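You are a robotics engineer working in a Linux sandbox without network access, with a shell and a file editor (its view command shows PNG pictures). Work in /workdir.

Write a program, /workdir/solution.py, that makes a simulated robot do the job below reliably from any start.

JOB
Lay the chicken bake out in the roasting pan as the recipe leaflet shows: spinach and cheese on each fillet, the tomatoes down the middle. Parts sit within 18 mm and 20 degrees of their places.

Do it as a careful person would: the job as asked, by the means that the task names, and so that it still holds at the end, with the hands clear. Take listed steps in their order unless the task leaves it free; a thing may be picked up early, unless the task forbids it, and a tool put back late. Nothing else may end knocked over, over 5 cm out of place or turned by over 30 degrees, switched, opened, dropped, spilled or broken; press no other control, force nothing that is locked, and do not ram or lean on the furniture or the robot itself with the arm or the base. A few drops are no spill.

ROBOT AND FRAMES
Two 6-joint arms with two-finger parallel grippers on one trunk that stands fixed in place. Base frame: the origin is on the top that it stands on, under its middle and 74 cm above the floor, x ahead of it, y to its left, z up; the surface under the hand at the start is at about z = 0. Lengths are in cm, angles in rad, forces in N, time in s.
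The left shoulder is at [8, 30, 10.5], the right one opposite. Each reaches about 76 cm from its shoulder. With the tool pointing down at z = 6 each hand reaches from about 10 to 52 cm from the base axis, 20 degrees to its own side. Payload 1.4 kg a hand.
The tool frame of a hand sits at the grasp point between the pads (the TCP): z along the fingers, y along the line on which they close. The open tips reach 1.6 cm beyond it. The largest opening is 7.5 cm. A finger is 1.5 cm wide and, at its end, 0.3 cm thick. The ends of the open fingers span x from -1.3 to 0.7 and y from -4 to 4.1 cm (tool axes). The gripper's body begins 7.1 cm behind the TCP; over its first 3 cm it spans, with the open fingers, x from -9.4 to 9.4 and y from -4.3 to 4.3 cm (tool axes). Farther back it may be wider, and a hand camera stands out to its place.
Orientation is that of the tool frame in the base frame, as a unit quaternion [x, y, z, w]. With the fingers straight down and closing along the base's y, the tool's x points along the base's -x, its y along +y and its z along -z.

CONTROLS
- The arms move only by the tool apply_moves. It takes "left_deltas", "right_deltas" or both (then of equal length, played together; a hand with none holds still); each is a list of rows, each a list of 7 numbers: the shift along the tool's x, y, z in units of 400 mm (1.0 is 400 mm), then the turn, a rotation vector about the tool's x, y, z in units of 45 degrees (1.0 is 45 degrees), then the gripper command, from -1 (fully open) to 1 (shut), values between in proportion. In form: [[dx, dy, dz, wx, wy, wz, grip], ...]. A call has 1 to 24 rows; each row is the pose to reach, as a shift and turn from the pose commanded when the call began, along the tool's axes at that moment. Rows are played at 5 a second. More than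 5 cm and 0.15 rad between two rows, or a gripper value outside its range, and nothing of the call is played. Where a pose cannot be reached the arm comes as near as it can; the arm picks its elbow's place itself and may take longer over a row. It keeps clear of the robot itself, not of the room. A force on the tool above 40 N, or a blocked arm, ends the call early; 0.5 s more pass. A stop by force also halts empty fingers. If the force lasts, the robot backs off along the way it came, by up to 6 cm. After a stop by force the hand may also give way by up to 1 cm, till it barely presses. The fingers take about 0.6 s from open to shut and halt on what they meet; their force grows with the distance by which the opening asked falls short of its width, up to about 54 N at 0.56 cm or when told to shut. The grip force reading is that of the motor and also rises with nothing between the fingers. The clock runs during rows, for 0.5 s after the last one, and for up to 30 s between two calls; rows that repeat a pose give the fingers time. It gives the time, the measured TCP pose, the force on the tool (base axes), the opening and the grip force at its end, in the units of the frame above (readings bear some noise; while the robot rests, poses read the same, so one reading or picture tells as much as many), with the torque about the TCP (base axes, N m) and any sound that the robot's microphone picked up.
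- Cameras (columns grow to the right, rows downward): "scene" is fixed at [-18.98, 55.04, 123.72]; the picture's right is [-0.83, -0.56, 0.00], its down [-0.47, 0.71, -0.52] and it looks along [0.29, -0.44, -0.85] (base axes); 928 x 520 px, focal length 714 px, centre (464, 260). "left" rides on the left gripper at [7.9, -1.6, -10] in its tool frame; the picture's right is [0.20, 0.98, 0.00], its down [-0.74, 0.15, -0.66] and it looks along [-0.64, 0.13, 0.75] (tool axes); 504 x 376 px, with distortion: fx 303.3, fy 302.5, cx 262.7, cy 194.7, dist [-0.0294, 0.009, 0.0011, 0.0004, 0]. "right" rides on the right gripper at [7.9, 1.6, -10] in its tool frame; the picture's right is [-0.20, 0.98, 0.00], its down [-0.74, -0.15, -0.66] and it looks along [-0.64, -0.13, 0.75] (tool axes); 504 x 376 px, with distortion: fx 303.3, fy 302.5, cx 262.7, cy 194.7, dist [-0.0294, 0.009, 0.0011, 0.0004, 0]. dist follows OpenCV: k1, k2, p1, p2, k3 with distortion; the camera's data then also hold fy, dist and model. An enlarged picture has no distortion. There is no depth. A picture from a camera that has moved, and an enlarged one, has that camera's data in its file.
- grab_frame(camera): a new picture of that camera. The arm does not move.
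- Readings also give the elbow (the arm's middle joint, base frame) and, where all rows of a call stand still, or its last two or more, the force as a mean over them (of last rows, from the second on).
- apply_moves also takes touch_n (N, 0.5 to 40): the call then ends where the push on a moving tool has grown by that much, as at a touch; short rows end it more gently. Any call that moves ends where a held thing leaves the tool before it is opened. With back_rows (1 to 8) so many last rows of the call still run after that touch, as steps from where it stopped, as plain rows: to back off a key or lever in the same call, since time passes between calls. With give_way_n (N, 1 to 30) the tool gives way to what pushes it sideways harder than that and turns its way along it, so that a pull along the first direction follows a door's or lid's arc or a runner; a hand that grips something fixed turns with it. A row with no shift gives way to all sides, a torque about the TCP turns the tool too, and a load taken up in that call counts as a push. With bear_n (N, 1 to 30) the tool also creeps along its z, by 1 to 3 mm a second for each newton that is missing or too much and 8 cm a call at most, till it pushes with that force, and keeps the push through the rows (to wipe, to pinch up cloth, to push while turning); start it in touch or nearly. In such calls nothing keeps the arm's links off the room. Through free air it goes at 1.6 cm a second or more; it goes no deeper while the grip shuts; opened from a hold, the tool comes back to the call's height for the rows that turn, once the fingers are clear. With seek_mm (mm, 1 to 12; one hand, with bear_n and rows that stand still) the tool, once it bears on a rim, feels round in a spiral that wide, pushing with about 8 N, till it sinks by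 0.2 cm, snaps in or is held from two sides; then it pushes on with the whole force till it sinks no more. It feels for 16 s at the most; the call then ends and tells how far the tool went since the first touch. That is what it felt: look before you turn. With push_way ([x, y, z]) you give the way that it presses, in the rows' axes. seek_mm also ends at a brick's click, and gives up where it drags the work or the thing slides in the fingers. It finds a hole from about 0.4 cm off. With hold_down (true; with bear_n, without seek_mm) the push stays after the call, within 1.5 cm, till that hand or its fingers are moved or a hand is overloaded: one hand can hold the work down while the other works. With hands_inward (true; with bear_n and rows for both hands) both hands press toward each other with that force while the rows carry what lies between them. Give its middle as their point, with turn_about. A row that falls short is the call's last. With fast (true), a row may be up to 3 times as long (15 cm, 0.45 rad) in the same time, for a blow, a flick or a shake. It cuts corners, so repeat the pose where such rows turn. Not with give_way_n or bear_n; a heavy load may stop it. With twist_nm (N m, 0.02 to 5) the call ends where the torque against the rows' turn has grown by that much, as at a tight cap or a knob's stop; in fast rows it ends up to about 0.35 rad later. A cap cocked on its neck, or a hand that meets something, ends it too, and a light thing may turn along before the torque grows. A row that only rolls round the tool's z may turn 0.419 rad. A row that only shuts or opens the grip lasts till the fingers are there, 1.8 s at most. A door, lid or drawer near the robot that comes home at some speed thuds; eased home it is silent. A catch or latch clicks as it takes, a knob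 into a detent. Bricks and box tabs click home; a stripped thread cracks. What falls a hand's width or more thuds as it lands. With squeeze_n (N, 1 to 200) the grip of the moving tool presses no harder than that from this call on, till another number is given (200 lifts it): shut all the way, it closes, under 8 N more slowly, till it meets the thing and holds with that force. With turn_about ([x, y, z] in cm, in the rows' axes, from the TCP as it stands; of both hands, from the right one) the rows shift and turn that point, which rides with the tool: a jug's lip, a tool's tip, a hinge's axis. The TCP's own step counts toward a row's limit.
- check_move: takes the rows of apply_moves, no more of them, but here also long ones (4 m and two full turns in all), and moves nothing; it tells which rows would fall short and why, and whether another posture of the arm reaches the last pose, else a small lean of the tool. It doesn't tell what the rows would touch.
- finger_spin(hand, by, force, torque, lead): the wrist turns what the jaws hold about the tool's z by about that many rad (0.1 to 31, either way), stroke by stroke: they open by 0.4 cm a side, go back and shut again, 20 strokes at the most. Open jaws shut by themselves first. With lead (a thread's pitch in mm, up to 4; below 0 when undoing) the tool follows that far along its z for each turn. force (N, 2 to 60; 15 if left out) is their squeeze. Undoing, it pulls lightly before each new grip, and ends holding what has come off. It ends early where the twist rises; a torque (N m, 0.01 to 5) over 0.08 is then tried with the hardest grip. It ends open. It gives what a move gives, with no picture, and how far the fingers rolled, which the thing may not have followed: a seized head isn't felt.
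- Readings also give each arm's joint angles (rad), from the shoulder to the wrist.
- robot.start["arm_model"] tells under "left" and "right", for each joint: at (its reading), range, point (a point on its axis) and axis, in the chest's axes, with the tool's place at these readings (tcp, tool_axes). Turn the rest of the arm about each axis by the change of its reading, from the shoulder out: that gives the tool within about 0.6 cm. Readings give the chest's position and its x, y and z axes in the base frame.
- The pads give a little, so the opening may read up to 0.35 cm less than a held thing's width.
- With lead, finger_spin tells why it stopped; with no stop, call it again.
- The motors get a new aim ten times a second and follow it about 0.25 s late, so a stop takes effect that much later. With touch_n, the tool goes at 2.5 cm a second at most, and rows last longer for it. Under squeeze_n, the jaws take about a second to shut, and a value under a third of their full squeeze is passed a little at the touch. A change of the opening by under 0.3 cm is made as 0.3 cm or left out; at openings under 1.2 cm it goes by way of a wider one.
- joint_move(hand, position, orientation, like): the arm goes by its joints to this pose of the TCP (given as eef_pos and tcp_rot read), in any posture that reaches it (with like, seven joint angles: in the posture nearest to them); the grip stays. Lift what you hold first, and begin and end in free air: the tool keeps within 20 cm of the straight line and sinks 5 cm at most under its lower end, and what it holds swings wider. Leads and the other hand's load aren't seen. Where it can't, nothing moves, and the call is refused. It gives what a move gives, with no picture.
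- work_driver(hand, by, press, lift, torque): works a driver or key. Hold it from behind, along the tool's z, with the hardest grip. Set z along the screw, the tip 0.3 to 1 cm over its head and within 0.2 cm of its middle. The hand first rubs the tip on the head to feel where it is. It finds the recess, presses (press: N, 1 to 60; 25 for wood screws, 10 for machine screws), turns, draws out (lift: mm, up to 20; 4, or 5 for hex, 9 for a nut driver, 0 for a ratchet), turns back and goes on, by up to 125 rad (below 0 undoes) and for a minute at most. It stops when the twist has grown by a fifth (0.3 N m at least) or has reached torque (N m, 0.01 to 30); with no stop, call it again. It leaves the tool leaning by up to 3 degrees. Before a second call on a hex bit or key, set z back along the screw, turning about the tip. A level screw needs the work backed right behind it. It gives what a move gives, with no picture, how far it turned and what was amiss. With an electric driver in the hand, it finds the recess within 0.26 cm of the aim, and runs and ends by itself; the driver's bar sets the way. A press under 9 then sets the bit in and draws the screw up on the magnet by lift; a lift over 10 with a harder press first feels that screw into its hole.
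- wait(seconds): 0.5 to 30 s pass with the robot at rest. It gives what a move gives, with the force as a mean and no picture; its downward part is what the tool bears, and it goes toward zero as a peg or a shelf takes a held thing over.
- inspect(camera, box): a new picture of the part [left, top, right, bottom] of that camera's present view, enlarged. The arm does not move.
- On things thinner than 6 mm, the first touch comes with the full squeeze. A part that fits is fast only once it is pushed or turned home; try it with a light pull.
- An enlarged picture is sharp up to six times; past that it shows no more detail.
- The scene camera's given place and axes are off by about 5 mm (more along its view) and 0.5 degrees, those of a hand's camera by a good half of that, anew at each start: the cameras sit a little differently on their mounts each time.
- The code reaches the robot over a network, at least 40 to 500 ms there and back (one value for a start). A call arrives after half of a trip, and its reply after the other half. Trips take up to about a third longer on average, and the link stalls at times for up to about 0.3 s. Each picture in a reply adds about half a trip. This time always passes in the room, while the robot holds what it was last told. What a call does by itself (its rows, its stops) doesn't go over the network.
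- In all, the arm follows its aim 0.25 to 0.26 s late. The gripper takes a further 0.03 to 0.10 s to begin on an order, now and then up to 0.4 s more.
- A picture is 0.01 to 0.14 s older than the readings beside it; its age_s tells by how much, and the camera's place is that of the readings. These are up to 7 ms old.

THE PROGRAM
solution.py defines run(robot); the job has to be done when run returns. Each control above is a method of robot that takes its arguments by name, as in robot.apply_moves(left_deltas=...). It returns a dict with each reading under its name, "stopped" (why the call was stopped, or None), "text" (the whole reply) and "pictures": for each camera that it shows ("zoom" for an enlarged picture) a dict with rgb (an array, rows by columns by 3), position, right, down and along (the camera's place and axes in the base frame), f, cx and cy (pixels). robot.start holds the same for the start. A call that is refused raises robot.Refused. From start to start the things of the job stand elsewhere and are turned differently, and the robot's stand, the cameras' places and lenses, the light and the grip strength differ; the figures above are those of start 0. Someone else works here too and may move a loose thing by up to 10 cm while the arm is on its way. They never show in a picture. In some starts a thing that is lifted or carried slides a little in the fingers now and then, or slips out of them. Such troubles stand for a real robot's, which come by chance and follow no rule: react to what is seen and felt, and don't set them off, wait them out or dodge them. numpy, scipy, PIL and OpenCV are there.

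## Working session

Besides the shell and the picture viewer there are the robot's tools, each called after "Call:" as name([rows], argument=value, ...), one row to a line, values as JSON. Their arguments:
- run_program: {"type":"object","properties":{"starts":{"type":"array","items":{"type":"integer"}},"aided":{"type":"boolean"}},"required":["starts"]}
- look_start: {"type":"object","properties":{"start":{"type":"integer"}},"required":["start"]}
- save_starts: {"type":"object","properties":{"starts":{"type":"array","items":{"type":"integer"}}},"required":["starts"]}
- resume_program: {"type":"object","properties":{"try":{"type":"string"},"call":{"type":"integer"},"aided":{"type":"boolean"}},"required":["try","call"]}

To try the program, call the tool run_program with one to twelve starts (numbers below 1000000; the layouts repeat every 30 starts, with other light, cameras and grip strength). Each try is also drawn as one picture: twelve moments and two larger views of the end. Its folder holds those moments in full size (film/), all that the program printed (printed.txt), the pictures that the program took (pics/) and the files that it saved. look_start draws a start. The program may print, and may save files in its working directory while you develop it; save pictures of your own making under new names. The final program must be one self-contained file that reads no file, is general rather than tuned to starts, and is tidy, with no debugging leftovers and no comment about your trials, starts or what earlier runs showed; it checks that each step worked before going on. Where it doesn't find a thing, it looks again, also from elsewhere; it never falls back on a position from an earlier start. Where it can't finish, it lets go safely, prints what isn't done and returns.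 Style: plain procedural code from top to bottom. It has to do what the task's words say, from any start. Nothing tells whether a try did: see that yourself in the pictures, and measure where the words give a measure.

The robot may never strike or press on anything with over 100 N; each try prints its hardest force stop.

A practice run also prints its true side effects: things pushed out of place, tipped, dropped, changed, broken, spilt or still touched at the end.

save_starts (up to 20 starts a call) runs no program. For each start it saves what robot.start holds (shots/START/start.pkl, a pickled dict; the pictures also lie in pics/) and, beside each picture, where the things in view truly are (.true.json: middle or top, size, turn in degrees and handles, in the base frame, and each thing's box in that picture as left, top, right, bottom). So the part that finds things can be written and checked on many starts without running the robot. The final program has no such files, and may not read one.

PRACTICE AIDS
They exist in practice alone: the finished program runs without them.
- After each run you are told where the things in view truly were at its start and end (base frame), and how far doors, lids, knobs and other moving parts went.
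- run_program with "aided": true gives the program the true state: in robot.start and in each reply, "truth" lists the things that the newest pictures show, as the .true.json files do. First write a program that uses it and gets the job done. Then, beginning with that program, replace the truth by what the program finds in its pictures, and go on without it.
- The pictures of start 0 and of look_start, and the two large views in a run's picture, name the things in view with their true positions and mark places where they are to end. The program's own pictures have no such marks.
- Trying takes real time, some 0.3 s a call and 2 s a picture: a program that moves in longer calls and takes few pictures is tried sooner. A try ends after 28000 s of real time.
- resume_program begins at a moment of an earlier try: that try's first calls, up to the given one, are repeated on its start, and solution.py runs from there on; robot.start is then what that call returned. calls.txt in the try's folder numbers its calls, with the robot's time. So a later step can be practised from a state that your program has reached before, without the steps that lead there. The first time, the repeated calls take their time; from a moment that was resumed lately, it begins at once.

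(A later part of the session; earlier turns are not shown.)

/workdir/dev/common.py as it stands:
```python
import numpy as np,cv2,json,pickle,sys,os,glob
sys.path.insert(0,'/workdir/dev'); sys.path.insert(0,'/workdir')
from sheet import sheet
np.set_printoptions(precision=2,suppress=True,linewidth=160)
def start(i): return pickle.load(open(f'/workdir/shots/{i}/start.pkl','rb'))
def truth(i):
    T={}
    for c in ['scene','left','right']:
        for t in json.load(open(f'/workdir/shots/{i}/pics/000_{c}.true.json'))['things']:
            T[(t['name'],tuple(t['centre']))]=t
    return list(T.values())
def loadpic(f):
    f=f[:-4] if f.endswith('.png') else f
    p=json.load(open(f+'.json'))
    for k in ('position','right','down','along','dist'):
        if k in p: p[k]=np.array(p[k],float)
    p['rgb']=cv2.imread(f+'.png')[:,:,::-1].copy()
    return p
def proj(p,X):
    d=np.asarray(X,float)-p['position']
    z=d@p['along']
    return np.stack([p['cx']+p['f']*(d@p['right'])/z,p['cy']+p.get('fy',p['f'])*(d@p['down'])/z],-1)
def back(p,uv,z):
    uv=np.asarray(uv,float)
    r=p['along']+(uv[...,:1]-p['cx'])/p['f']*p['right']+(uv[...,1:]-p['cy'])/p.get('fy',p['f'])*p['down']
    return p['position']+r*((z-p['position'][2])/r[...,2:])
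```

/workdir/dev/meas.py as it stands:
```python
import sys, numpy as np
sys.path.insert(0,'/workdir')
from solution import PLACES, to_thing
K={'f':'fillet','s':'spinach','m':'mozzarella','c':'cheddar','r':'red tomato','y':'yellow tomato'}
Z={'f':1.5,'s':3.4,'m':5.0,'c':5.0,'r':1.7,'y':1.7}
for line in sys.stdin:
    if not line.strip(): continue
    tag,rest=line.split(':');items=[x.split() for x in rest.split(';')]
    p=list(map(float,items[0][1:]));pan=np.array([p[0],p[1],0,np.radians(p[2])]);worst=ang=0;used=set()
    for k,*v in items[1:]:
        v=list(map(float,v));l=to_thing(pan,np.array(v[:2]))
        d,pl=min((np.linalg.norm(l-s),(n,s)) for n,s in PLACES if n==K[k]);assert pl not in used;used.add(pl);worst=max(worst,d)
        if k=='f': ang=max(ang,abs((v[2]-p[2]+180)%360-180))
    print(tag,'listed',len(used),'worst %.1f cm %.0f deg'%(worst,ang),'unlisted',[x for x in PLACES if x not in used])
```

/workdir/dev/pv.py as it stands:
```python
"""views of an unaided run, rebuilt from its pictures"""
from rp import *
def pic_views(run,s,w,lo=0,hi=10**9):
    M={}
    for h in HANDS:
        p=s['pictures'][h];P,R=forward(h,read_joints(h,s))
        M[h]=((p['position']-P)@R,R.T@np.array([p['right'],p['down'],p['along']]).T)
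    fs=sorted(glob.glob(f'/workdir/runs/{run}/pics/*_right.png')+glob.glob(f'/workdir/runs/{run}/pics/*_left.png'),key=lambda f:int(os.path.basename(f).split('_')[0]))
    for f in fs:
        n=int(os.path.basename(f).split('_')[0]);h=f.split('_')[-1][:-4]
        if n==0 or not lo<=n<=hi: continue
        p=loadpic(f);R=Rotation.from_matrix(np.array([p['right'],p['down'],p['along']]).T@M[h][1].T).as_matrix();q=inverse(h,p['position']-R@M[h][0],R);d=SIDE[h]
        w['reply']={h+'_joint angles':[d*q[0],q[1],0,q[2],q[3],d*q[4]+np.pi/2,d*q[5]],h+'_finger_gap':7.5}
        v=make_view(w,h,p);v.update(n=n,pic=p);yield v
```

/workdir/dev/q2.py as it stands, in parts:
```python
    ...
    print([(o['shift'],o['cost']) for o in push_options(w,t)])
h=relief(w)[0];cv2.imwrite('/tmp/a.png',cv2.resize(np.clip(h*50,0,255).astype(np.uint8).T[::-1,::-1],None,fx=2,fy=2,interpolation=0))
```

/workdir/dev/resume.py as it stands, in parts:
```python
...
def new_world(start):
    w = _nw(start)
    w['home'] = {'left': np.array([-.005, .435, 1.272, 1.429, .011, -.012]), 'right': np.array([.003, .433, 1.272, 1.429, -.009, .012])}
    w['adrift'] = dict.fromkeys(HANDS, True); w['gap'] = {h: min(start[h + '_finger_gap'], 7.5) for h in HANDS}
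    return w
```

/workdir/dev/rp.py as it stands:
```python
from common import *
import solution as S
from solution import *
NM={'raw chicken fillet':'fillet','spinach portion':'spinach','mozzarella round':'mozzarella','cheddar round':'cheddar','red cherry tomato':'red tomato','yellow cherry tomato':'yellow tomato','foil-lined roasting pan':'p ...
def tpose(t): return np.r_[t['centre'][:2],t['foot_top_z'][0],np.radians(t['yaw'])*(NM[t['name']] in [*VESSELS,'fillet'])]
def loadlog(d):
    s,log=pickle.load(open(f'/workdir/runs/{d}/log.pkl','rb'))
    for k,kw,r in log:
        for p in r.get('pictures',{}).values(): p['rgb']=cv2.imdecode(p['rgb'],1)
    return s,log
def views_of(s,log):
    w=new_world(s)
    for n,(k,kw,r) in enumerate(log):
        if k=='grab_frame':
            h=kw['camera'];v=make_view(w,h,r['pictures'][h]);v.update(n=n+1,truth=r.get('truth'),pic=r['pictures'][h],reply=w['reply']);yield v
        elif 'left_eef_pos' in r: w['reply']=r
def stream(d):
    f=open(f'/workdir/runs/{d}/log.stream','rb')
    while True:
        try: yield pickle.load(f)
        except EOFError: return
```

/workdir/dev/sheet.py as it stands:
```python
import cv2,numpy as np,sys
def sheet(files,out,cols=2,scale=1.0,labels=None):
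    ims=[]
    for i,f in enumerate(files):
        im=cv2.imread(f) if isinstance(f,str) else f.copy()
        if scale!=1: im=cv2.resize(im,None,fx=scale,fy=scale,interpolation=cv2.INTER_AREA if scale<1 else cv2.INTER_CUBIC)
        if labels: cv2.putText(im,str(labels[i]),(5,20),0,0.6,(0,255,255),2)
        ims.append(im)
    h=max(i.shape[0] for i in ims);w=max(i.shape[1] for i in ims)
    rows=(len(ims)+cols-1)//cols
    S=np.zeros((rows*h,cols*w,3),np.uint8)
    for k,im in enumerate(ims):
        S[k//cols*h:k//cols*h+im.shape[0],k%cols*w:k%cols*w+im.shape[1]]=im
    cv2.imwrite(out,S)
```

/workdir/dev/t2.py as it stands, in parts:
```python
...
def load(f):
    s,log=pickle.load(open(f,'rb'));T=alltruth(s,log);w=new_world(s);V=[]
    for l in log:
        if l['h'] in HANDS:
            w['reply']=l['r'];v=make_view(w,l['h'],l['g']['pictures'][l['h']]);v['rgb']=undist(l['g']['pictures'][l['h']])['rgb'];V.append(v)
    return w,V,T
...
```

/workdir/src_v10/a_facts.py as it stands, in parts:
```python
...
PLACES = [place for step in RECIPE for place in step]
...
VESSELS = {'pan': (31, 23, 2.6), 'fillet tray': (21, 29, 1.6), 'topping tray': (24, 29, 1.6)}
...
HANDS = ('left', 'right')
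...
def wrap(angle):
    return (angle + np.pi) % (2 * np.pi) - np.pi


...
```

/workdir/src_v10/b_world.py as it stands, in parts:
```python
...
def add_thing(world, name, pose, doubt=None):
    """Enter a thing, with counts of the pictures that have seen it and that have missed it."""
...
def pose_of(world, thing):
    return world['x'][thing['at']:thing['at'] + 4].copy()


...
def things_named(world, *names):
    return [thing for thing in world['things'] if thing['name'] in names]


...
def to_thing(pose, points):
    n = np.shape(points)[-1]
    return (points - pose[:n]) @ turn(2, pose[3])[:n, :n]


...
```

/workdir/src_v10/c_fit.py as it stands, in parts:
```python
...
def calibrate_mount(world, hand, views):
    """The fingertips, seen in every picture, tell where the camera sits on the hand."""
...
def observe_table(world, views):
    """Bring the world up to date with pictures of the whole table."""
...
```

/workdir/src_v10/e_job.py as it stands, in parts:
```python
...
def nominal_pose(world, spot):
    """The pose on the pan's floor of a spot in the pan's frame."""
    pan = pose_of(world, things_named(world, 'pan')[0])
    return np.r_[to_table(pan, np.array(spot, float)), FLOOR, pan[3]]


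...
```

```bash
cd /workdir/dev; cat > top.py <<'E'
"""The pan seen from above in a run's last pictures, with 18 mm circles at the places; only the pictures' own camera data."""
from common import *
import solution as S
from solution import *
def best(run):
    fs=sorted(glob.glob(f'/workdir/runs/{run}/pics/*_right.png')+glob.glob(f'/workdir/runs/{run}/pics/*_left.png'),key=lambda f:int(os.path.basename(f).split('_')[0]))[-44:]
    out=[]
    for f in fs:
        p=loadpic(f);rgb=p['rgb'][:298].astype(float);R,G,B=rgb[...,0]+8,rgb[...,1]+8,rgb[...,2]+8
        red=(np.log(R/G)-.5*np.log(G/B)>.6).astype(np.uint8);n,_,st,c=cv2.connectedComponentsWithStats(red)
        a=sorted([s[4] for s in st[1:] if s[4]>120],reverse=True)
        pink=((np.log(R/G)-.7*np.log(G/B)>.15)&(red==0)).sum()
        if len(a)>=2: out.append((a[1]+pink/30,f))
    return [f for _,f in sorted(out,reverse=True)[:1]]
tiles=[]
for run in sys.argv[1:]:
    for f in best(run):
        im=cv2.imread(f)[:298];cv2.putText(im,run[4:]+' '+os.path.basename(f),(3,15),0,.55,(255,0,255),2);tiles.append(im)
while len(tiles)%3: tiles.append(tiles[0]*0)
cv2.imwrite('/tmp/a.png',np.vstack([np.hstack(tiles[i:i+3]) for i in range(0,len(tiles),3)]))
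E
python top.py 030_start80 030_start85 030_start60 030_start67 030_start73 030_start78; ls ../runs/030_start73/pics | grep png | sed -n '50,72p' | tr '\n' ' '
```

```text
1229_right.png 1239_left.png 1244_left.png 1248_left.png 1252_left.png 1258_left.png 1262_left.png 1266_left.png 1270_left.png 1275_left.png 1279_left.png 1287_left.png 1291_left.png 1295_left.png 1299_left.png 1304_left.png 1308_left.png 130_right.png 1313_left.png 1317_left.png 1321_left.png 1325_left.png 1329_left.png 
```

View /tmp/a.png

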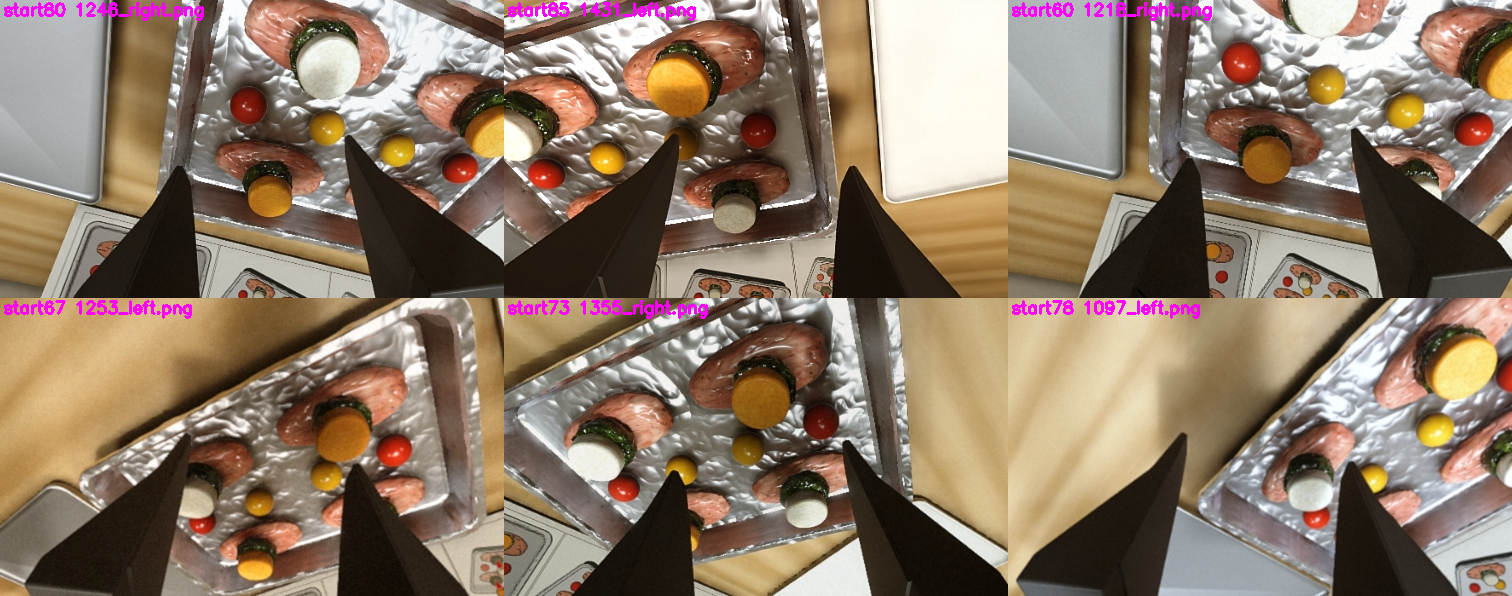

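```bash
cd /workdir/dev; cat common.py | head -30; cat > fin.py <<'E'
from pv import *
np.set_printoptions(precision=2,suppress=True,linewidth=200)
for run in sys.argv[1:]:
    s=pickle.load(open('/workdir/shots/%d/start.pkl'%(int(run.split('start')[1])%30),'rb'));w=new_world(s)
    ns=sorted(int(os.path.basename(f).split('_')[0]) for f in glob.glob(f'/workdir/runs/{run}/pics/*.png'))
    views=list(pic_views(run,s,w,ns[-44]))
    for h in HANDS: calibrate_mount(w,h,[v for v in views if v['hand']==h])
    # calibrate on the first survey, then follow the pieces to their places and fit them in the last one
    first=list(pic_views(run,s,w,1,ns[3+43]));observe_table(w,first)
    w['things']=things_named(w,*VESSELS)
    for n,sp in PLACES:
        p=nominal_pose(w,sp);p[2]={'spinach':2.6,'mozzarella':4.2,'cheddar':4.2}.get(n,.4);add_thing(w,n,p)
    observe_table(w,views);pan=pose_of(w,things_named(w,'pan')[0]);out=[]
    for n,sp in PLACES:
        d,t=min(((np.linalg.norm(to_thing(pan,pose_of(w,t)[:2])-sp),t) for t in things_named(w,n)),key=lambda x:x[0])
        if n!='spinach' and (sp==(9.9,0) or sp==(6.5,-5.5)): out.append('%s %s %.1f cm%s (seen %d)'%(n,sp,d,' %.0f deg'%np.degrees(wrap(pose_of(w,t)[3]-pan[3])) if n=='fillet' else '',t['seen']))
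    print(run,out,flush=True)
E
python fin.py 030_start80 030_start85 030_start60 030_start67 030_start73 030_start78
python - <<'E'
import cv2,glob,os,numpy as np
fs=sorted(glob.glob('/workdir/runs/030_start73/pics/*.png'),key=lambda f:int(os.path.basename(f).split('_')[0]))
fs=[f for f in fs if 245<=int(os.path.basename(f).split('_')[0])<=400][:16]
T=[]
for f in fs:
    im=cv2.imread(f)[:298];cv2.putText(im,os.path.basename(f),(3,15),0,.6,(255,0,255),2);T.append(cv2.resize(im,None,fx=.8,fy=.8))
while len(T)%4: T.append(T[0]*0)
cv2.imwrite('/tmp/b.png',np.vstack([np.hstack(T[i:i+4]) for i in range(0,len(T),4)]))
E
```

```text
import numpy as np,cv2,json,pickle,sys,os,glob
sys.path.insert(0,'/workdir/dev'); sys.path.insert(0,'/workdir')
from sheet import sheet
np.set_printoptions(precision=2,suppress=True,linewidth=160)
def start(i): return pickle.load(open(f'/workdir/shots/{i}/start.pkl','rb'))
def truth(i):
    T={}
    for c in ['scene','left','right']:
        for t in json.load(open(f'/workdir/shots/{i}/pics/000_{c}.true.json'))['things']:
            T[(t['name'],tuple(t['centre']))]=t
    return list(T.values())
def loadpic(f):
    f=f[:-4] if f.endswith('.png') else f
    p=json.load(open(f+'.json'))
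    for k in ('position','right','down','along','dist'):
        if k in p: p[k]=np.array(p[k],float)
    p['rgb']=cv2.imread(f+'.png')[:,:,::-1].copy()
    return p
def proj(p,X):
    d=np.asarray(X,float)-p['position']
    z=d@p['along']
    return np.stack([p['cx']+p['f']*(d@p['right'])/z,p['cy']+p.get('fy',p['f'])*(d@p['down'])/z],-1)
def back(p,uv,z):
    uv=np.asarray(uv,float)
    r=p['along']+(uv[...,:1]-p['cx'])/p['f']*p['right']+(uv[...,1:]-p['cy'])/p.get('fy',p['f'])*p['down']
    return p['position']+r*((z-p['position'][2])/r[...,2:])
030_start80 ['fillet (6.5, -5.5) 0.4 cm -1 deg (seen 8)', 'red tomato (9.9, 0) 0.1 cm (seen 13)', 'mozzarella (6.5, -5.5) 0.1 cm (seen 9)']
030_start85 ['fillet (6.5, -5.5) 0.1 cm -0 deg (seen 11)', 'red tomato (9.9, 0) 0.1 cm (seen 15)', 'mozzarella (6.5, -5.5) 0.2 cm (seen 9)']
030_start60 ['fillet (6.5, -5.5) 0.3 cm -1 deg (seen 6)', 'red tomato (9.9, 0) 0.0 cm (seen 10)', 'mozzarella (6.5, -5.5) 0.2 cm (seen 8)']
030_start67 ['fillet (6.5, -5.5) 0.3 cm 0 deg (seen 12)', 'red tomato (9.9, 0) 0.1 cm (seen 14)', 'mozzarella (6.5, -5.5) 0.3 cm (seen 13)']
030_start73 ['fillet (6.5, -5.5) 0.3 cm 1 deg (seen 10)', 'red tomato (9.9, 0) 0.1 cm (seen 10)', 'mozzarella (6.5, -5.5) 0.1 cm (seen 7)']
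030_start78 ['fillet (6.5, -5.5) 0.1 cm 1 deg (seen 12)', 'red tomato (9.9, 0) 0.2 cm (seen 9)', 'mozzarella (6.5, -5.5) 0.2 cm (seen 10)']
```

View /tmp/b.png

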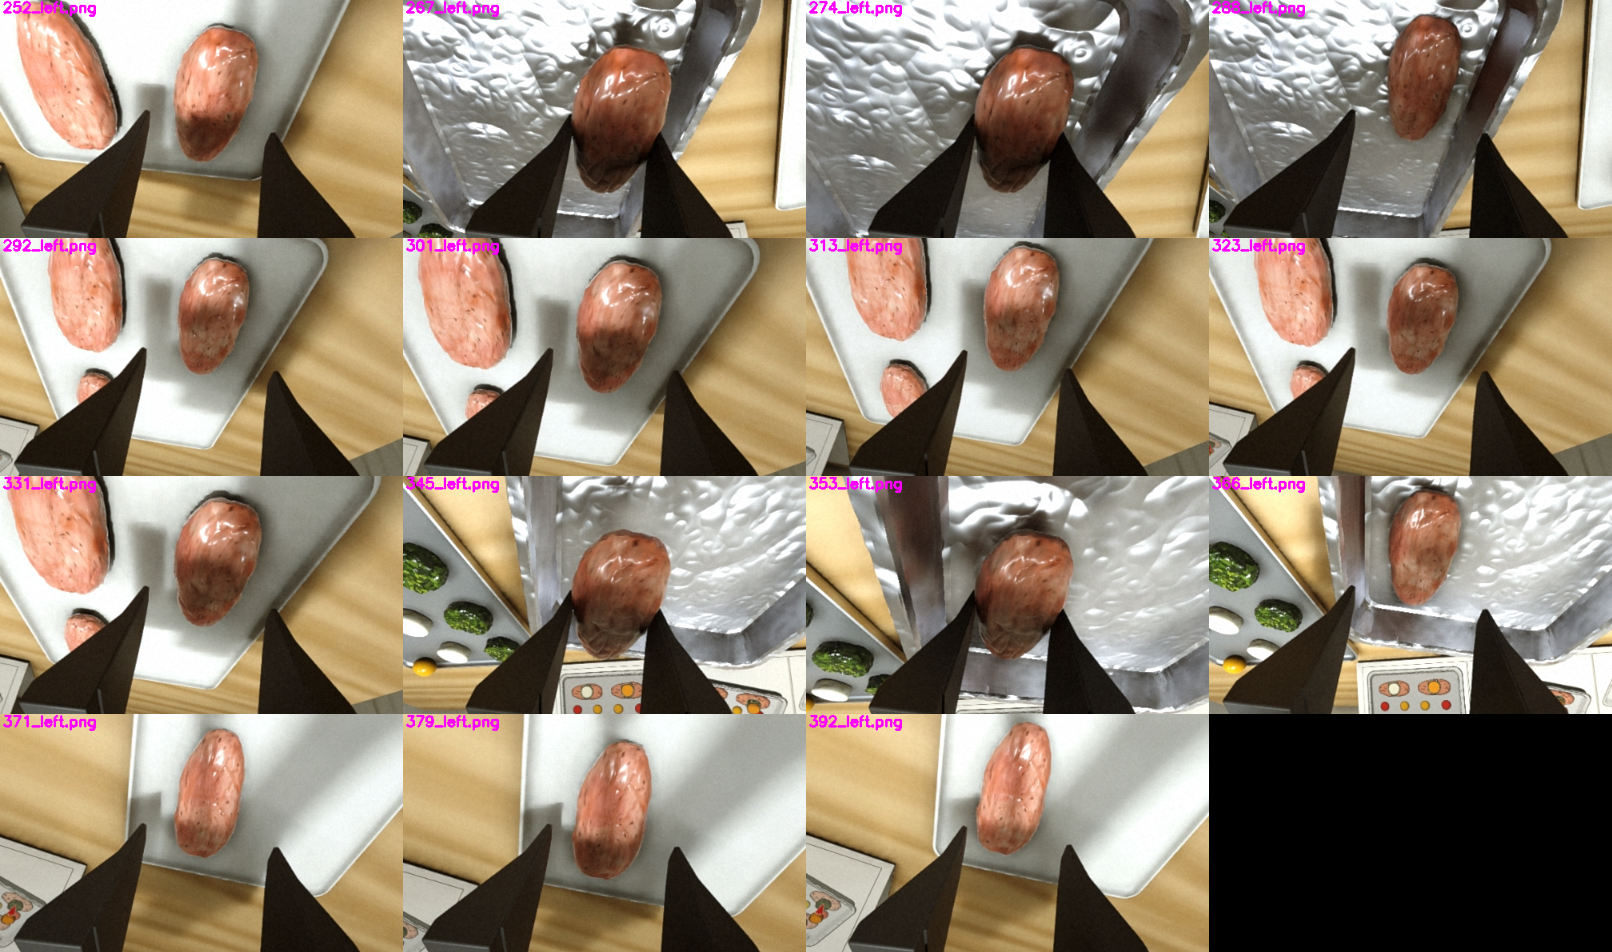

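Call:
run_program(starts=[61,65,70,76,83,89])

```text
start 61: the program ran to its end; ended at 1723 s after 1548 calls; force stops 0; side effects: none; picture: runs/031_start61/film.png
truly, at the start (base frame, cm): foil-lined roasting pan middle [39.5, 1.6, 2.0], turned -90.0 degrees; raw chicken fillet middle [42.8, 35.8, 1.5], turned -8.0 degrees; spinach portion middle [47.3, -20.3, 1.2], turned -90.0 degrees; mozzarella round middle [47.3, -27.7, 1.2], turned -90.0 degrees; red cherry tomato middle [33.9, -34.7, 1.7], turned -90.0 degrees; raw chicken fillet middle [42.2, 26.8, 1.5], turned -180.0 degrees; spinach portion middle [40.6, -20.3, 1.2], turned -40.0 degrees; cheddar round middle [33.9, -27.7, 1.2], turned -90.0 degrees; yellow cherry tomato middle [47.5, -36.5, 1.7], turned 56.0 degrees; raw chicken fillet middle [29.2, 36.7, 1.5], turned 0.0 degrees; spinach portion middle [33.9, -20.3, 1.2], turned 10.0 degrees; cheddar round middle [15.7, -25.5, 0.8], turned -109.0 degrees; yellow cherry tomato middle [40.8, -33.6, 1.7], turned 77.0 degrees; raw chicken fillet middle [28.6, 27.7, 1.5], turned 172.0 degrees; spinach portion middle [26.9, -23.6, 1.2], turned 36.0 degrees; mozzarella round middle [42.0, -26.8, 1.2], turned 97.0 degrees
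truly, at the end (base frame, cm): foil-lined roasting pan middle [39.5, 1.6, 2.0], turned -90.0 degrees; raw chicken fillet middle [34.0, -4.8, 1.5], turned -90.0 degrees; mozzarella round middle [34.0, -4.7, 5.0], turned -53.0 degrees; raw chicken fillet middle [45.0, -4.9, 1.5], turned -90.0 degrees; spinach portion middle [45.0, 8.5, 3.4], turned -8.0 degrees; cheddar round middle [45.0, -5.0, 5.0], turned -171.0 degrees; yellow cherry tomato middle [39.5, -1.5, 1.7], turned -48.0 degrees; raw chicken fillet middle [45.0, 8.2, 1.5], turned -90.0 degrees; spinach portion middle [45.1, -4.9, 3.4], turned -72.0 degrees; cheddar round middle [33.8, 8.4, 5.0], turned -132.0 degrees; yellow cherry tomato middle [39.6, 4.9, 1.7], turned -115.0 degrees; raw chicken fillet middle [34.0, 8.2, 1.5], turned -90.0 degrees; spinach portion middle [33.7, -4.7, 3.4], turned 60.0 degrees; mozzarella round middle [45.0, 8.5, 5.0], turned 137.0 degrees; red cherry tomato middle [39.5, -8.1, 1.7], turned -42.0 degrees; white tray middle [35.7, 31.7, 0.6], turned -94.0 degrees
The chicken bake is laid out.

start 65: the program ran to its end; ended at 1526 s after 1267 calls; force stops 0; side effects: none; picture: runs/031_start65/film.png
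truly, at the start (base frame, cm): foil-lined roasting pan middle [38.4, 2.7, 2.0], turned -94.0 degrees; raw chicken fillet middle [39.1, 40.7, 1.5], turned 11.0 degrees; spinach portion middle [40.5, -28.8, 1.2], turned 52.0 degrees; mozzarella round middle [49.1, -26.6, 1.2], turned 160.0 degrees; red cherry tomato middle [33.9, -34.7, 1.7], turned -90.0 degrees; raw chicken fillet middle [41.4, 32.0, 1.5], turned -161.0 degrees; spinach portion middle [41.4, -18.4, 1.2], turned 178.0 degrees; cheddar round middle [33.9, -27.7, 1.2], turned -90.0 degrees; yellow cherry tomato middle [47.3, -34.7, 1.7], turned -90.0 degrees; raw chicken fillet middle [24.9, 37.3, 1.5], turned -71.0 degrees; spinach portion middle [26.1, -17.9, 1.2], turned -84.0 degrees; cheddar round middle [17.8, -29.2, 0.8], turned -80.0 degrees; yellow cherry tomato middle [40.6, -34.7, 1.7], turned -90.0 degrees; raw chicken fillet middle [28.3, 28.4, 1.5], turned -169.0 degrees; spinach portion middle [27.3, -30.9, 1.2], turned -60.0 degrees; mozzarella round middle [33.2, -19.0, 1.2], turned 41.0 degrees
truly, at the end (base frame, cm): foil-lined roasting pan middle [38.4, 2.7, 2.0], turned -94.0 degrees; raw chicken fillet middle [44.3, 8.7, 1.5], turned -94.0 degrees; spinach portion middle [44.6, 8.9, 3.4], turned 92.0 degrees; mozzarella round middle [32.5, -3.4, 5.0], turned -160.0 degrees; red cherry tomato middle [39.1, 12.8, 1.7], turned -58.0 degrees; raw chicken fillet middle [43.3, -4.1, 1.5], turned -94.0 degrees; spinach portion middle [43.5, -4.0, 3.4], turned -158.0 degrees; cheddar round middle [43.7, -3.9, 5.0], turned 38.0 degrees; yellow cherry tomato middle [38.2, 6.2, 1.7], turned 78.0 degrees; raw chicken fillet middle [32.7, -3.4, 1.5], turned -94.0 degrees; spinach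 portion middle [33.1, 9.6, 3.4], turned 52.0 degrees; cheddar round middle [33.1, 9.5, 5.0], turned 135.0 degrees; yellow cherry tomato middle [38.2, -0.5, 1.7], turned -89.0 degrees; raw chicken fillet middle [33.2, 9.6, 1.5], turned -94.0 degrees; spinach portion middle [32.6, -3.3, 3.4], turned -12.0 degrees; mozzarella round middle [44.7, 8.2, 5.0], turned 80.0 degrees
The chicken bake is laid out.

start 70: the program ran to its end; ended at 1657 s after 1195 calls; force stops 0; side effects: none; picture: runs/031_start70/film.png
truly, at the start (base frame, cm): foil-lined roasting pan middle [33.0, 4.0, 2.0], turned -99.0 degrees; raw chicken fillet middle [39.5, 39.3, 1.5], turned -5.0 degrees; spinach portion middle [47.3, -20.3, 1.2], turned -90.0 degrees; mozzarella round middle [47.3, -27.7, 1.2], turned -90.0 degrees; red cherry tomato middle [33.9, -34.7, 1.7], turned -90.0 degrees; raw chicken fillet middle [40.8, 30.8, 1.5], turned -177.0 degrees; spinach portion middle [40.6, -20.3, 1.2], turned -40.0 degrees; cheddar round middle [33.2, -29.3, 1.2], turned 161.0 degrees; yellow cherry tomato middle [53.7, -37.6, 1.3], turned 12.0 degrees; raw chicken fillet middle [25.9, 39.5, 1.5], turned 3.0 degrees; spinach portion middle [33.9, -20.3, 1.2], turned 10.0 degrees; cheddar round middle [16.0, -25.7, 0.8], turned -106.0 degrees; yellow cherry tomato middle [40.6, -34.7, 1.7], turned -90.0 degrees; raw chicken fillet middle [25.7, 30.5, 1.5], turned 175.0 degrees; spinach portion middle [27.2, -20.3, 1.2], turned 60.0 degrees; mozzarella round middle [40.9, -29.4, 1.2], turned -160.0 degrees
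truly, at the end (base frame, cm): foil-lined roasting pan middle [33.0, 4.0, 2.0], turned -99.0 degrees; raw chicken fillet middle [39.5, 9.4, 1.5], turned -96.0 degrees; spinach portion middle [28.1, 11.7, 3.4], turned -103.0 degrees; mozzarella round middle [26.5, -1.4, 5.0], turned -2.0 degrees; red cherry tomato middle [34.6, 13.8, 1.7], turned -90.0 degrees; raw chicken fillet middle [28.7, 11.4, 1.5], turned -100.0 degrees; spinach portion middle [37.7, -3.0, 3.4], turned -8.0 degrees; cheddar round middle [37.7, -3.0, 5.0], turned -167.0 degrees; yellow cherry tomato middle [32.3, 0.9, 1.7], turned 28.0 degrees; raw chicken fillet middle [26.4, -1.7, 1.5], turned -99.0 degrees; spinach portion middle [39.4, 9.3, 3.4], turned -53.0 degrees; cheddar round middle [28.3, 11.4, 5.0], turned -137.0 degrees; yellow cherry tomato middle [33.5, 7.4, 1.7], turned 118.0 degrees; raw chicken fillet middle [37.4, -3.2, 1.5], turned -100.0 degrees; spinach portion middle [26.5, -1.5, 3.4], turned 93.0 degrees; mozzarella round middle [39.0, 9.0, 5.0], turned 176.0 degrees
The chicken bake is laid out.

start 76: the program ran to its end; ended at 1463 s after 1228 calls; force stops 0; side effects: none; picture: runs/031_start76/film.png
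truly, at the start (base frame, cm): foil-lined roasting pan middle [37.3, 3.0, 2.0], turned -90.0 degrees; raw chicken fillet middle [40.0, 39.4, 1.5], turned 8.0 degrees; spinach portion middle [47.3, -20.3, 1.2], turned -90.0 degrees; mozzarella round middle [47.3, -27.7, 1.2], turned -90.0 degrees; red cherry tomato middle [33.8, -33.8, 1.7], turned -6.0 degrees; raw chicken fillet middle [41.9, 30.6, 1.5], turned -164.0 degrees; spinach portion middle [40.6, -20.3, 1.2], turned -40.0 degrees; cheddar round middle [33.9, -27.7, 1.2], turned -90.0 degrees; yellow cherry tomato middle [47.3, -34.7, 1.7], turned -90.0 degrees; raw chicken fillet middle [26.7, 36.5, 1.5], turned 16.0 degrees; spinach portion middle [33.9, -20.3, 1.2], turned 10.0 degrees; cheddar round middle [17.1, -25.9, 0.8], turned 132.0 degrees; yellow cherry tomato middle [38.6, -33.4, 1.7], turned -164.0 degrees; raw chicken fillet middle [26.4, 27.1, 1.5], turned -2.0 degrees; spinach portion middle [27.2, -20.3, 1.2], turned 60.0 degrees; mozzarella round middle [40.6, -27.7, 1.2], turned -90.0 degrees
truly, at the end (base frame, cm): foil-lined roasting pan middle [37.3, 3.0, 2.0], turned -90.0 degrees; raw chicken fillet middle [32.0, -3.5, 1.5], turned -91.0 degrees; spinach portion middle [31.7, 9.7, 3.4], turned -34.0 degrees; mozzarella round middle [32.3, -3.3, 5.0], turned -50.0 degrees; red cherry tomato middle [37.7, 12.9, 1.7], turned 27.0 degrees; raw chicken fillet middle [31.8, 9.6, 1.5], turned -90.0 degrees; spinach portion middle [32.2, -3.4, 3.4], turned -9.0 degrees; cheddar round middle [42.8, -3.6, 5.0], turned -178.0 degrees; yellow cherry tomato middle [37.6, -0.4, 1.7], turned -106.0 degrees; raw chicken fillet middle [42.7, 9.5, 1.5], turned -89.0 degrees; spinach portion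 middle [42.9, -3.5, 3.4], turned 131.0 degrees; cheddar round middle [31.6, 9.7, 5.0], turned 100.0 degrees; yellow cherry tomato middle [37.5, 6.4, 1.7], turned 28.0 degrees; raw chicken fillet middle [42.8, -3.5, 1.5], turned -90.0 degrees; spinach portion middle [42.3, 10.0, 3.4], turned 92.0 degrees; mozzarella round middle [42.5, 9.9, 5.0], turned -50.0 degrees
The chicken bake is laid out.

start 83: the program ran to its end; ended at 1666 s after 1273 calls; force stops 0; side effects: none; picture: runs/031_start83/film.png
truly, at the start (base frame, cm): foil-lined roasting pan middle [35.8, -1.2, 2.0], turned -95.0 degrees; raw chicken fillet middle [42.7, 32.4, 1.5], turned -8.0 degrees; spinach portion middle [47.3, -25.3, 1.2], turned -90.0 degrees; mozzarella round middle [47.3, -32.7, 1.2], turned -90.0 degrees; red cherry tomato middle [31.4, -38.4, 1.7], turned -31.0 degrees; raw chicken fillet middle [42.0, 23.4, 1.5], turned 180.0 degrees; spinach portion middle [40.6, -25.3, 1.2], turned -40.0 degrees; cheddar round middle [33.9, -32.7, 1.2], turned -90.0 degrees; yellow cherry tomato middle [50.0, -40.9, 1.7], turned 125.0 degrees; raw chicken fillet middle [29.1, 33.3, 1.5], turned 0.0 degrees; spinach portion middle [33.9, -25.3, 1.2], turned 10.0 degrees; cheddar round middle [15.7, -30.4, 0.8], turned -14.0 degrees; yellow cherry tomato middle [40.6, -39.7, 1.7], turned -90.0 degrees; raw chicken fillet middle [28.4, 24.4, 1.5], turned 172.0 degrees; spinach portion middle [26.0, -22.9, 1.2], turned -135.0 degrees; mozzarella round middle [40.6, -32.7, 1.2], turned -90.0 degrees
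truly, at the end (base frame, cm): foil-lined roasting pan middle [35.8, -1.2, 2.0], turned -95.0 degrees; spinach portion middle [40.6, -8.0, 3.4], turned -66.0 degrees; red cherry tomato middle [36.2, 8.4, 1.7], turned 161.0 degrees; raw chicken fillet middle [40.6, -8.1, 1.5], turned -95.0 degrees; spinach portion middle [41.6, 4.8, 3.4], turned -121.0 degrees; cheddar round middle [40.9, -7.9, 5.0], turned -50.0 degrees; yellow cherry tomato middle [35.7, -4.6, 1.7], turned 132.0 degrees; raw chicken fillet middle [41.7, 4.6, 1.5], turned -94.0 degrees; cheddar round middle [30.8, 5.6, 5.0], turned 3.0 degrees; yellow cherry tomato middle [36.3, 2.1, 1.7], turned -89.0 degrees; raw chicken fillet middle [30.6, 5.3, 1.5], turned -95.0 degrees; spinach portion middle [30.7, 5.6, 3.4], turned -101.0 degrees; mozzarella round middle [41.5, 4.7, 5.0], turned -162.0 degrees; steel tray middle [37.3, -32.5, 0.6], turned -90.0 degrees; white tray middle [35.5, 28.4, 0.6], turned -94.0 degrees
The chicken bake is laid out.

start 89: the program ran to its end; ended at 2928 s after 2478 calls; force stops 0; side effects: none; picture: runs/031_start89/film.png
truly, at the start (base frame, cm): foil-lined roasting pan middle [30.7, 8.2, 2.0], turned -86.0 degrees; raw chicken fillet middle [36.2, 43.6, 1.5], turned -7.0 degrees; spinach portion middle [40.6, -16.1, 1.2], turned -87.0 degrees; mozzarella round middle [42.9, -24.8, 1.2], turned 18.0 degrees; red cherry tomato middle [28.0, -31.2, 1.7], turned -87.0 degrees; raw chicken fillet middle [38.9, 33.4, 1.5], turned 70.0 degrees; spinach portion middle [33.9, -16.5, 1.2], turned -37.0 degrees; cheddar round middle [22.7, -24.7, 1.2], turned 113.0 degrees; yellow cherry tomato middle [43.3, -33.6, 1.7], turned 72.0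 degrees; raw chicken fillet middle [22.6, 44.3, 1.5], turned 1.0 degrees; spinach portion middle [27.2, -16.8, 1.2], turned 13.0 degrees; cheddar round middle [14.4, -26.0, 0.8], turned -49.0 degrees; yellow cherry tomato middle [34.7, -30.8, 1.7], turned -87.0 degrees; raw chicken fillet middle [18.4, 34.9, 1.5], turned -89.0 degrees; spinach portion middle [20.5, -17.2, 1.2], turned 63.0 degrees; mozzarella round middle [35.1, -25.0, 1.2], turned -30.0 degrees
truly, at the end (base frame, cm): foil-lined roasting pan middle [30.7, 8.2, 2.0], turned -86.0 degrees; raw chicken fillet middle [35.6, 15.1, 1.5], turned -86.0 degrees; mozzarella round middle [25.4, 1.6, 5.0], turned 74.0 degrees; cheddar round middle [36.4, 2.5, 5.0], turned -117.0 degrees; yellow cherry tomato middle [30.9, 5.1, 1.7], turned 65.0 degrees; raw chicken fillet middle [25.6, 1.5, 1.5], turned -87.0 degrees; spinach portion middle [36.5, 2.4, 3.4], turned 109.0 degrees; raw chicken fillet middle [36.7, 2.0, 1.5], turned -87.0 degrees; spinach portion middle [35.7, 15.3, 3.4], turned -9.0 degrees; mozzarella round middle [35.7, 15.3, 5.0], turned 18.0 degrees; red cherry tomato middle [31.2, -1.4, 1.7], turned -15.0 degrees; white tray middle [29.2, 39.5, 0.6], turned -93.0 degrees; steel tray middle [31.0, -23.8, 0.6], turned -87.0 degrees
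The chicken bake is laid out.
```

```bash
cd /workdir/dev; cmp ../solution.py sol_v10.py && echo final-unchanged; python meas.py <<'E'
61: p 39.5 1.6 -90; f 34 -4.8 -90; m 34 -4.7; f 45 -4.9 -90; s 45 8.5; c 45 -5; y 39.5 -1.5; f 45 8.2 -90; s 45.1 -4.9; c 33.8 8.4; y 39.6 4.9; f 34 8.2 -90; s 33.7 -4.7; m 45 8.5; r 39.5 -8.1
65: p 38.4 2.7 -94; f 44.3 8.7 -94; s 44.6 8.9; m 32.5 -3.4; r 39.1 12.8; f 43.3 -4.1 -94; s 43.5 -4; c 43.7 -3.9; y 38.2 6.2; f 32.7 -3.4 -94; s 33.1 9.6; c 33.1 9.5; y 38.2 -0.5; f 33.2 9.6 -94; s 32.6 -3.3; m 44.7 8.2
70: p 33 4 -99; f 39.5 9.4 -96; s 28.1 11.7; m 26.5 -1.4; r 34.6 13.8; f 28.7 11.4 -100; s 37.7 -3; c 37.7 -3; y 32.3 0.9; f 26.4 -1.7 -99; s 39.4 9.3; c 28.3 11.4; y 33.5 7.4; f 37.4 -3.2 -100; s 26.5 -1.5; m 39 9
76: p 37.3 3 -90; f 32 -3.5 -91; s 31.7 9.7; m 32.3 -3.3; r 37.7 12.9; f 31.8 9.6 -90; s 32.2 -3.4; c 42.8 -3.6; y 37.6 -0.4; f 42.7 9.5 -89; s 42.9 -3.5; c 31.6 9.7; y 37.5 6.4; f 42.8 -3.5 -90; s 42.3 10; m 42.5 9.9
83: p 35.8 -1.2 -95; s 40.6 -8; r 36.2 8.4; f 40.6 -8.1 -95; s 41.6 4.8; c 40.9 -7.9; y 35.7 -4.6; f 41.7 4.6 -94; c 30.8 5.6; y 36.3 2.1; f 30.6 5.3 -95; s 30.7 5.6; m 41.5 4.7
89: p 30.7 8.2 -86; f 35.6 15.1 -86; m 25.4 1.6; c 36.4 2.5; y 30.9 5.1; f 25.6 1.5 -87; s 36.5 2.4; f 36.7 2 -87; s 35.7 15.3; m 35.7 15.3; r 31.2 -1.4
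E
python - <<'E'
s=open('fin.py').read()
s=s.replace("if n!='spinach' and (sp==(9.9,0) or sp==(6.5,-5.5)): out.append('%s %s %.1f cm%s (seen %d)'%(n,sp,d,' %.0f deg'%np.degrees(wrap(pose_of(w,t)[3]-pan[3])) if n=='fillet' else '',t['seen']))","if n!='spinach': out.append('%s %.1f%s/%d'%(n[:3],d,' %.0fdeg'%np.degrees(wrap(pose_of(w,t)[3]-pan[3])) if n=='fillet' else '',t['seen']))").replace("print(run,out,","print(run,'; '.join(out),")
open('fin.py','w').write(s)
E
R="031_start61 031_start65 031_start70 031_start76 031_start83 031_start89"; python fin.py $R; python top.py $R; for r in $R; do echo $r joint_move $(grep joint_move ../runs/$r/calls.txt | tr '\n' '|'); done
```

```text
final-unchanged
61 listed 14 worst 0.4 cm 0 deg unlisted [('red tomato', (-9.9, 0)), ('spinach', (-6.5, -5.5))]
65 listed 15 worst 0.7 cm 0 deg unlisted [('red tomato', (9.9, 0))]
70 listed 15 worst 0.7 cm 3 deg unlisted [('red tomato', (9.9, 0))]
76 listed 15 worst 0.7 cm 1 deg unlisted [('red tomato', (9.9, 0))]
83 listed 12 worst 0.5 cm 1 deg unlisted [('fillet', (6.5, -5.5)), ('red tomato', (9.9, 0)), ('spinach', (6.5, -5.5)), ('mozzarella', (6.5, -5.5))]
89 listed 10 worst 0.5 cm 1 deg unlisted [('fillet', (-6.5, -5.5)), ('red tomato', (-9.9, 0)), ('yellow tomato', (-3.3, 0)), ('spinach', (6.5, -5.5)), ('spinach', (-6.5, -5.5)), ('cheddar', (-6.5, -5.5))]
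031_start61 fil 0.1 1deg/7; fil 0.1 1deg/12; fil 0.1 0deg/6; fil 0.0 -0deg/11; red 0.1/9; yel 0.1/12; yel 0.1/14; red 0.1/10; moz 0.4/8; moz 0.1/12; che 0.1/7; che 0.4/12
031_start65 fil 0.1 -1deg/8; fil 0.2 -0deg/11; fil 0.1 -0deg/8; fil 0.1 -0deg/9; red 0.2/10; yel 0.5/10; yel 0.0/10; red 0.1/11; moz 0.8/8; moz 0.0/11; che 0.3/8; che 0.3/8
031_start70 fil 0.1 4deg/12; fil 0.2 0deg/9; fil 0.1 -1deg/10; fil 0.2 -1deg/8; red 0.1/11; yel 0.2/11; yel 0.2/14; red 0.1/8; moz 0.7/6; moz 0.1/11; che 0.5/10; che 0.5/9
031_start76 fil 0.2 0deg/8; fil 0.3 -1deg/10; fil 0.1 0deg/8; fil 0.2 -0deg/11; red 0.5/11; yel 0.3/11; yel 0.3/10; red 0.4/9; moz 0.5/9; moz 0.5/9; che 0.1/9; che 0.2/10
031_start83 fil 0.3 1deg/7; fil 0.3 -0deg/10; fil 0.1 -1deg/9; fil 0.5 -0deg/11; red 0.4/11; yel 0.3/11; yel 0.2/10; red 0.3/12; moz 0.2/9; moz 0.6/11; che 0.2/6; che 0.1/9
031_start89 fil 0.2 1deg/10; fil 0.1 -1deg/14; fil 0.2 -1deg/13; fil 0.1 1deg/7; red 0.2/9; yel 0.4/12; yel 0.2/13; red 0.3/14; moz 0.2/7; moz 0.2/10; che 0.4/10; che 0.3/8
031_start61 joint_move
031_start65 joint_move
031_start70 joint_move
031_start76 joint_move
031_start83 joint_move
031_start89 joint_move 330 388.8 s joint_move|2093 2481.2 s joint_move|2170 2569.6 s joint_move|2197 2604.0 s joint_move|
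```

View /tmp/a.png

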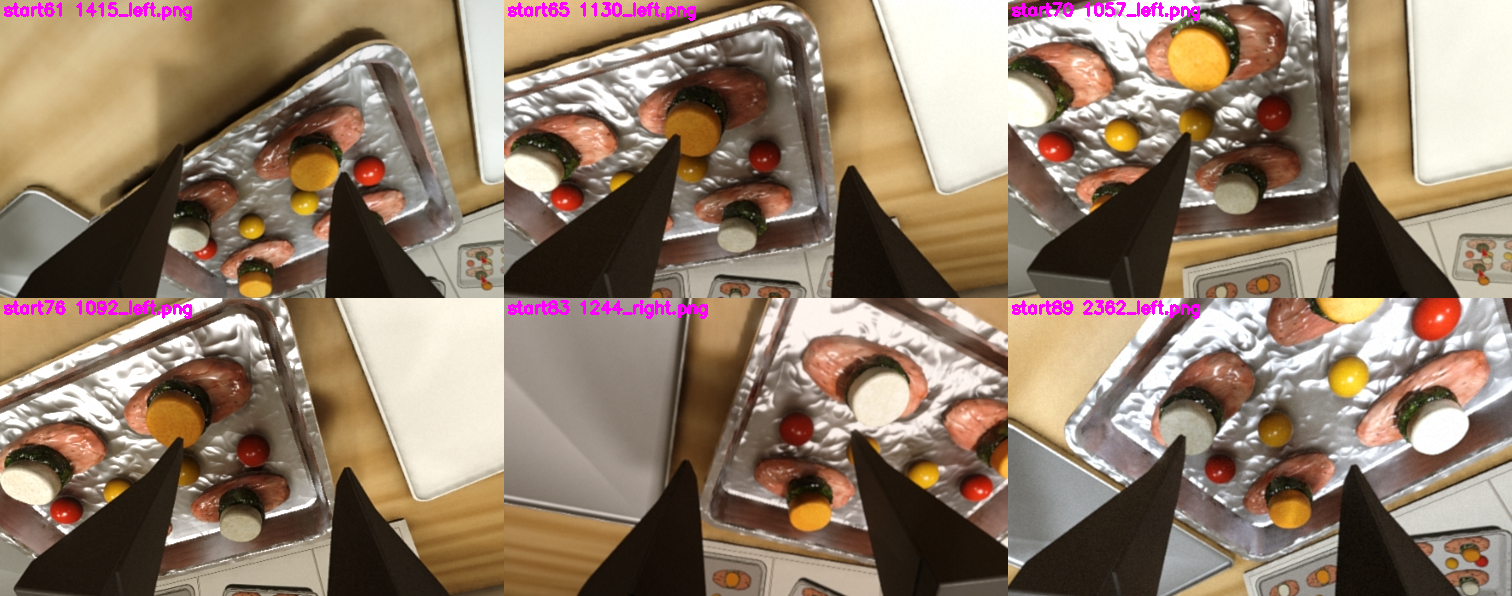

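View /workdir/runs/031_start89/film.png

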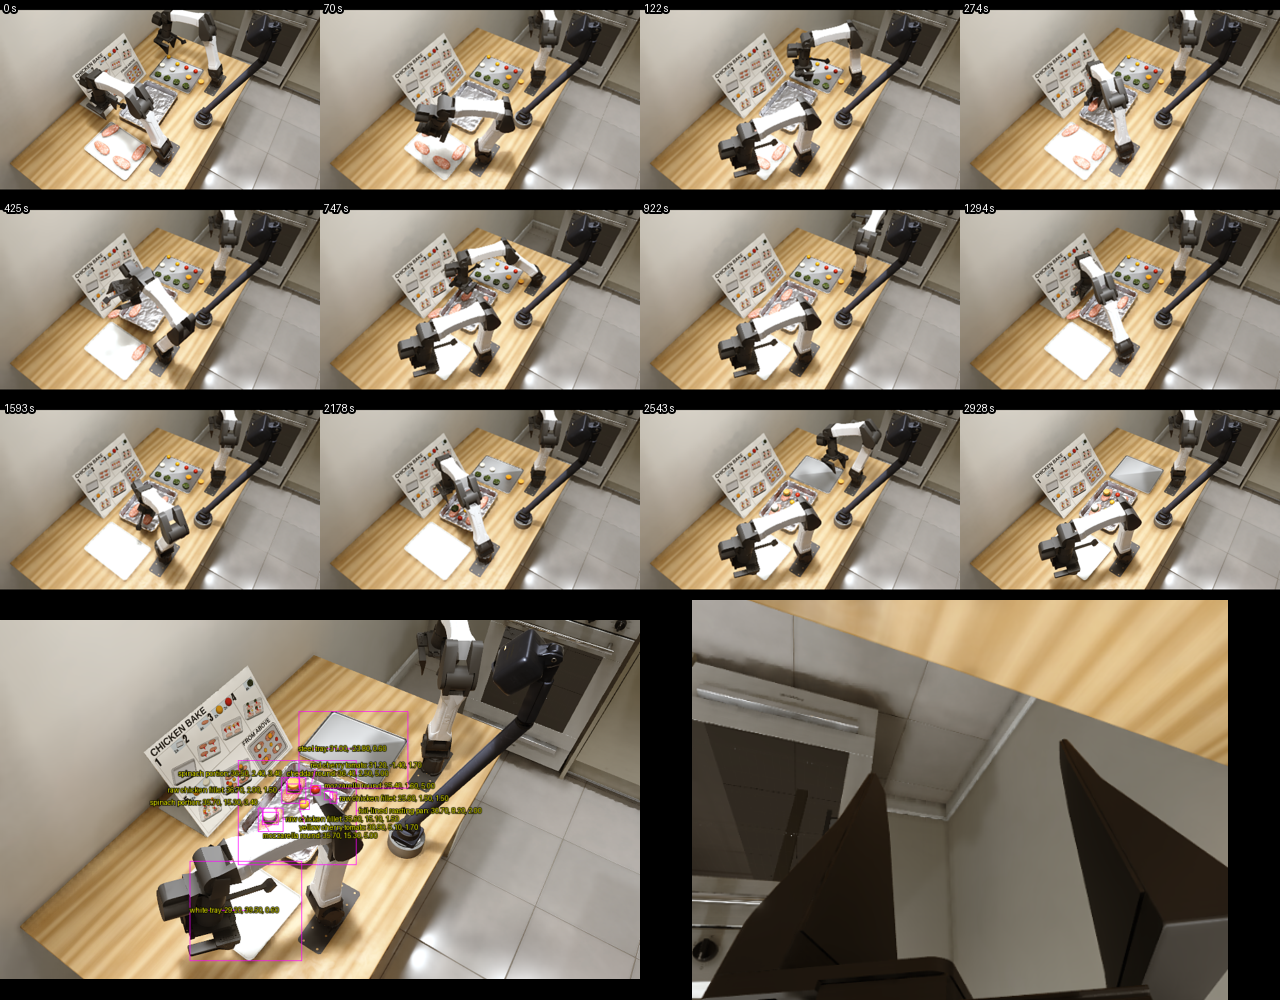

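```bash
cd /workdir/dev; cat > around.py <<'E'
import cv2,glob,os,sys,numpy as np
run=sys.argv[1];d=f'/workdir/runs/{run}'
fs=sorted(glob.glob(d+'/pics/*.png'),key=lambda f:int(os.path.basename(f).split('_')[0]));fs=[f for f in fs if int(os.path.basename(f).split('_')[0])>0]
G=[l.split() for l in open(d+'/calls.txt') if 'grab_frame' in l];print(len(fs),len(G))
T=[]
for c in map(int,sys.argv[2:]):
    k=next(i for i,g in enumerate(G) if int(g[0])>c)
    for f,g in list(zip(fs,G))[k-3:k+2]:
        im=cv2.imread(f)[:298];cv2.putText(im,'call %s %s s %s'%(g[0],g[1],f.split('_')[-1][:-4]),(3,18),0,.7,(255,0,255),2);T.append(cv2.resize(im,None,fx=.75,fy=.75))
cv2.imwrite('/tmp/b.png',np.vstack([np.hstack(T[i:i+5]) for i in range(0,len(T),5)]))
E
python around.py 031_start89 330 2093 2170 2197; for c in 330 2093 2170 2197; do sed -n "$((c-14)),$((c+3))p" ../runs/031_start89/calls.txt | awk '{printf "%s:%s:%s ",$1,$2,substr($4,1,5)}'; echo; done
```

```text
417 417
316:372.2:apply 317:372.3:check 318:374.5:apply 319:375.6:wait 320:375.9:check 321:380.7:apply 322:381.8:wait 323:381.9:check 324:383.7:apply 325:383.8:grab_ 326:385.6:wait 327:385.7:grab_ 328:386.4:check 329:388.0:apply 330:388.8:joint 331:389.0:check 332:391.0:apply 333:391.1:check 
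2079:2463.5:check 2080:2465.9:apply 2081:2467.0:wait 2082:2467.1:check 2083:2470.9:apply 2084:2470.9:check 2085:2473.4:apply 2086:2474.4:wait 2087:2475.5:wait 2088:2475.6:check 2089:2477.4:apply 2090:2477.5:grab_ 2091:2478.8:check 2092:2480.4:apply 2093:2481.2:joint 2094:2481.4:check 2095:2482.8:apply 2096:2482.8:check 
2156:2552.3:check 2157:2554.7:apply 2158:2555.8:wait 2159:2555.8:check 2160:2559.8:apply 2161:2559.9:check 2162:2561.5:apply 2163:2562.6:wait 2164:2563.7:wait 2165:2563.8:check 2166:2565.5:apply 2167:2565.6:grab_ 2168:2566.6:check 2169:2568.8:apply 2170:2569.6:joint 2171:2569.8:check 2172:2571.2:apply 2173:2571.2:check 
2183:2582.4:wait 2184:2583.5:wait 2185:2583.6:grab_ 2186:2584.3:check 2187:2586.9:apply 2188:2587.9:wait 2189:2588.0:check 2190:2591.3:apply 2191:2591.4:check 2192:2593.0:apply 2193:2593.1:check 2194:2595.7:apply 2195:2601.6:check 2196:2603.2:apply 2197:2604.0:joint 2198:2604.2:check 2199:2606.1:apply 2200:2606.2:check 
```

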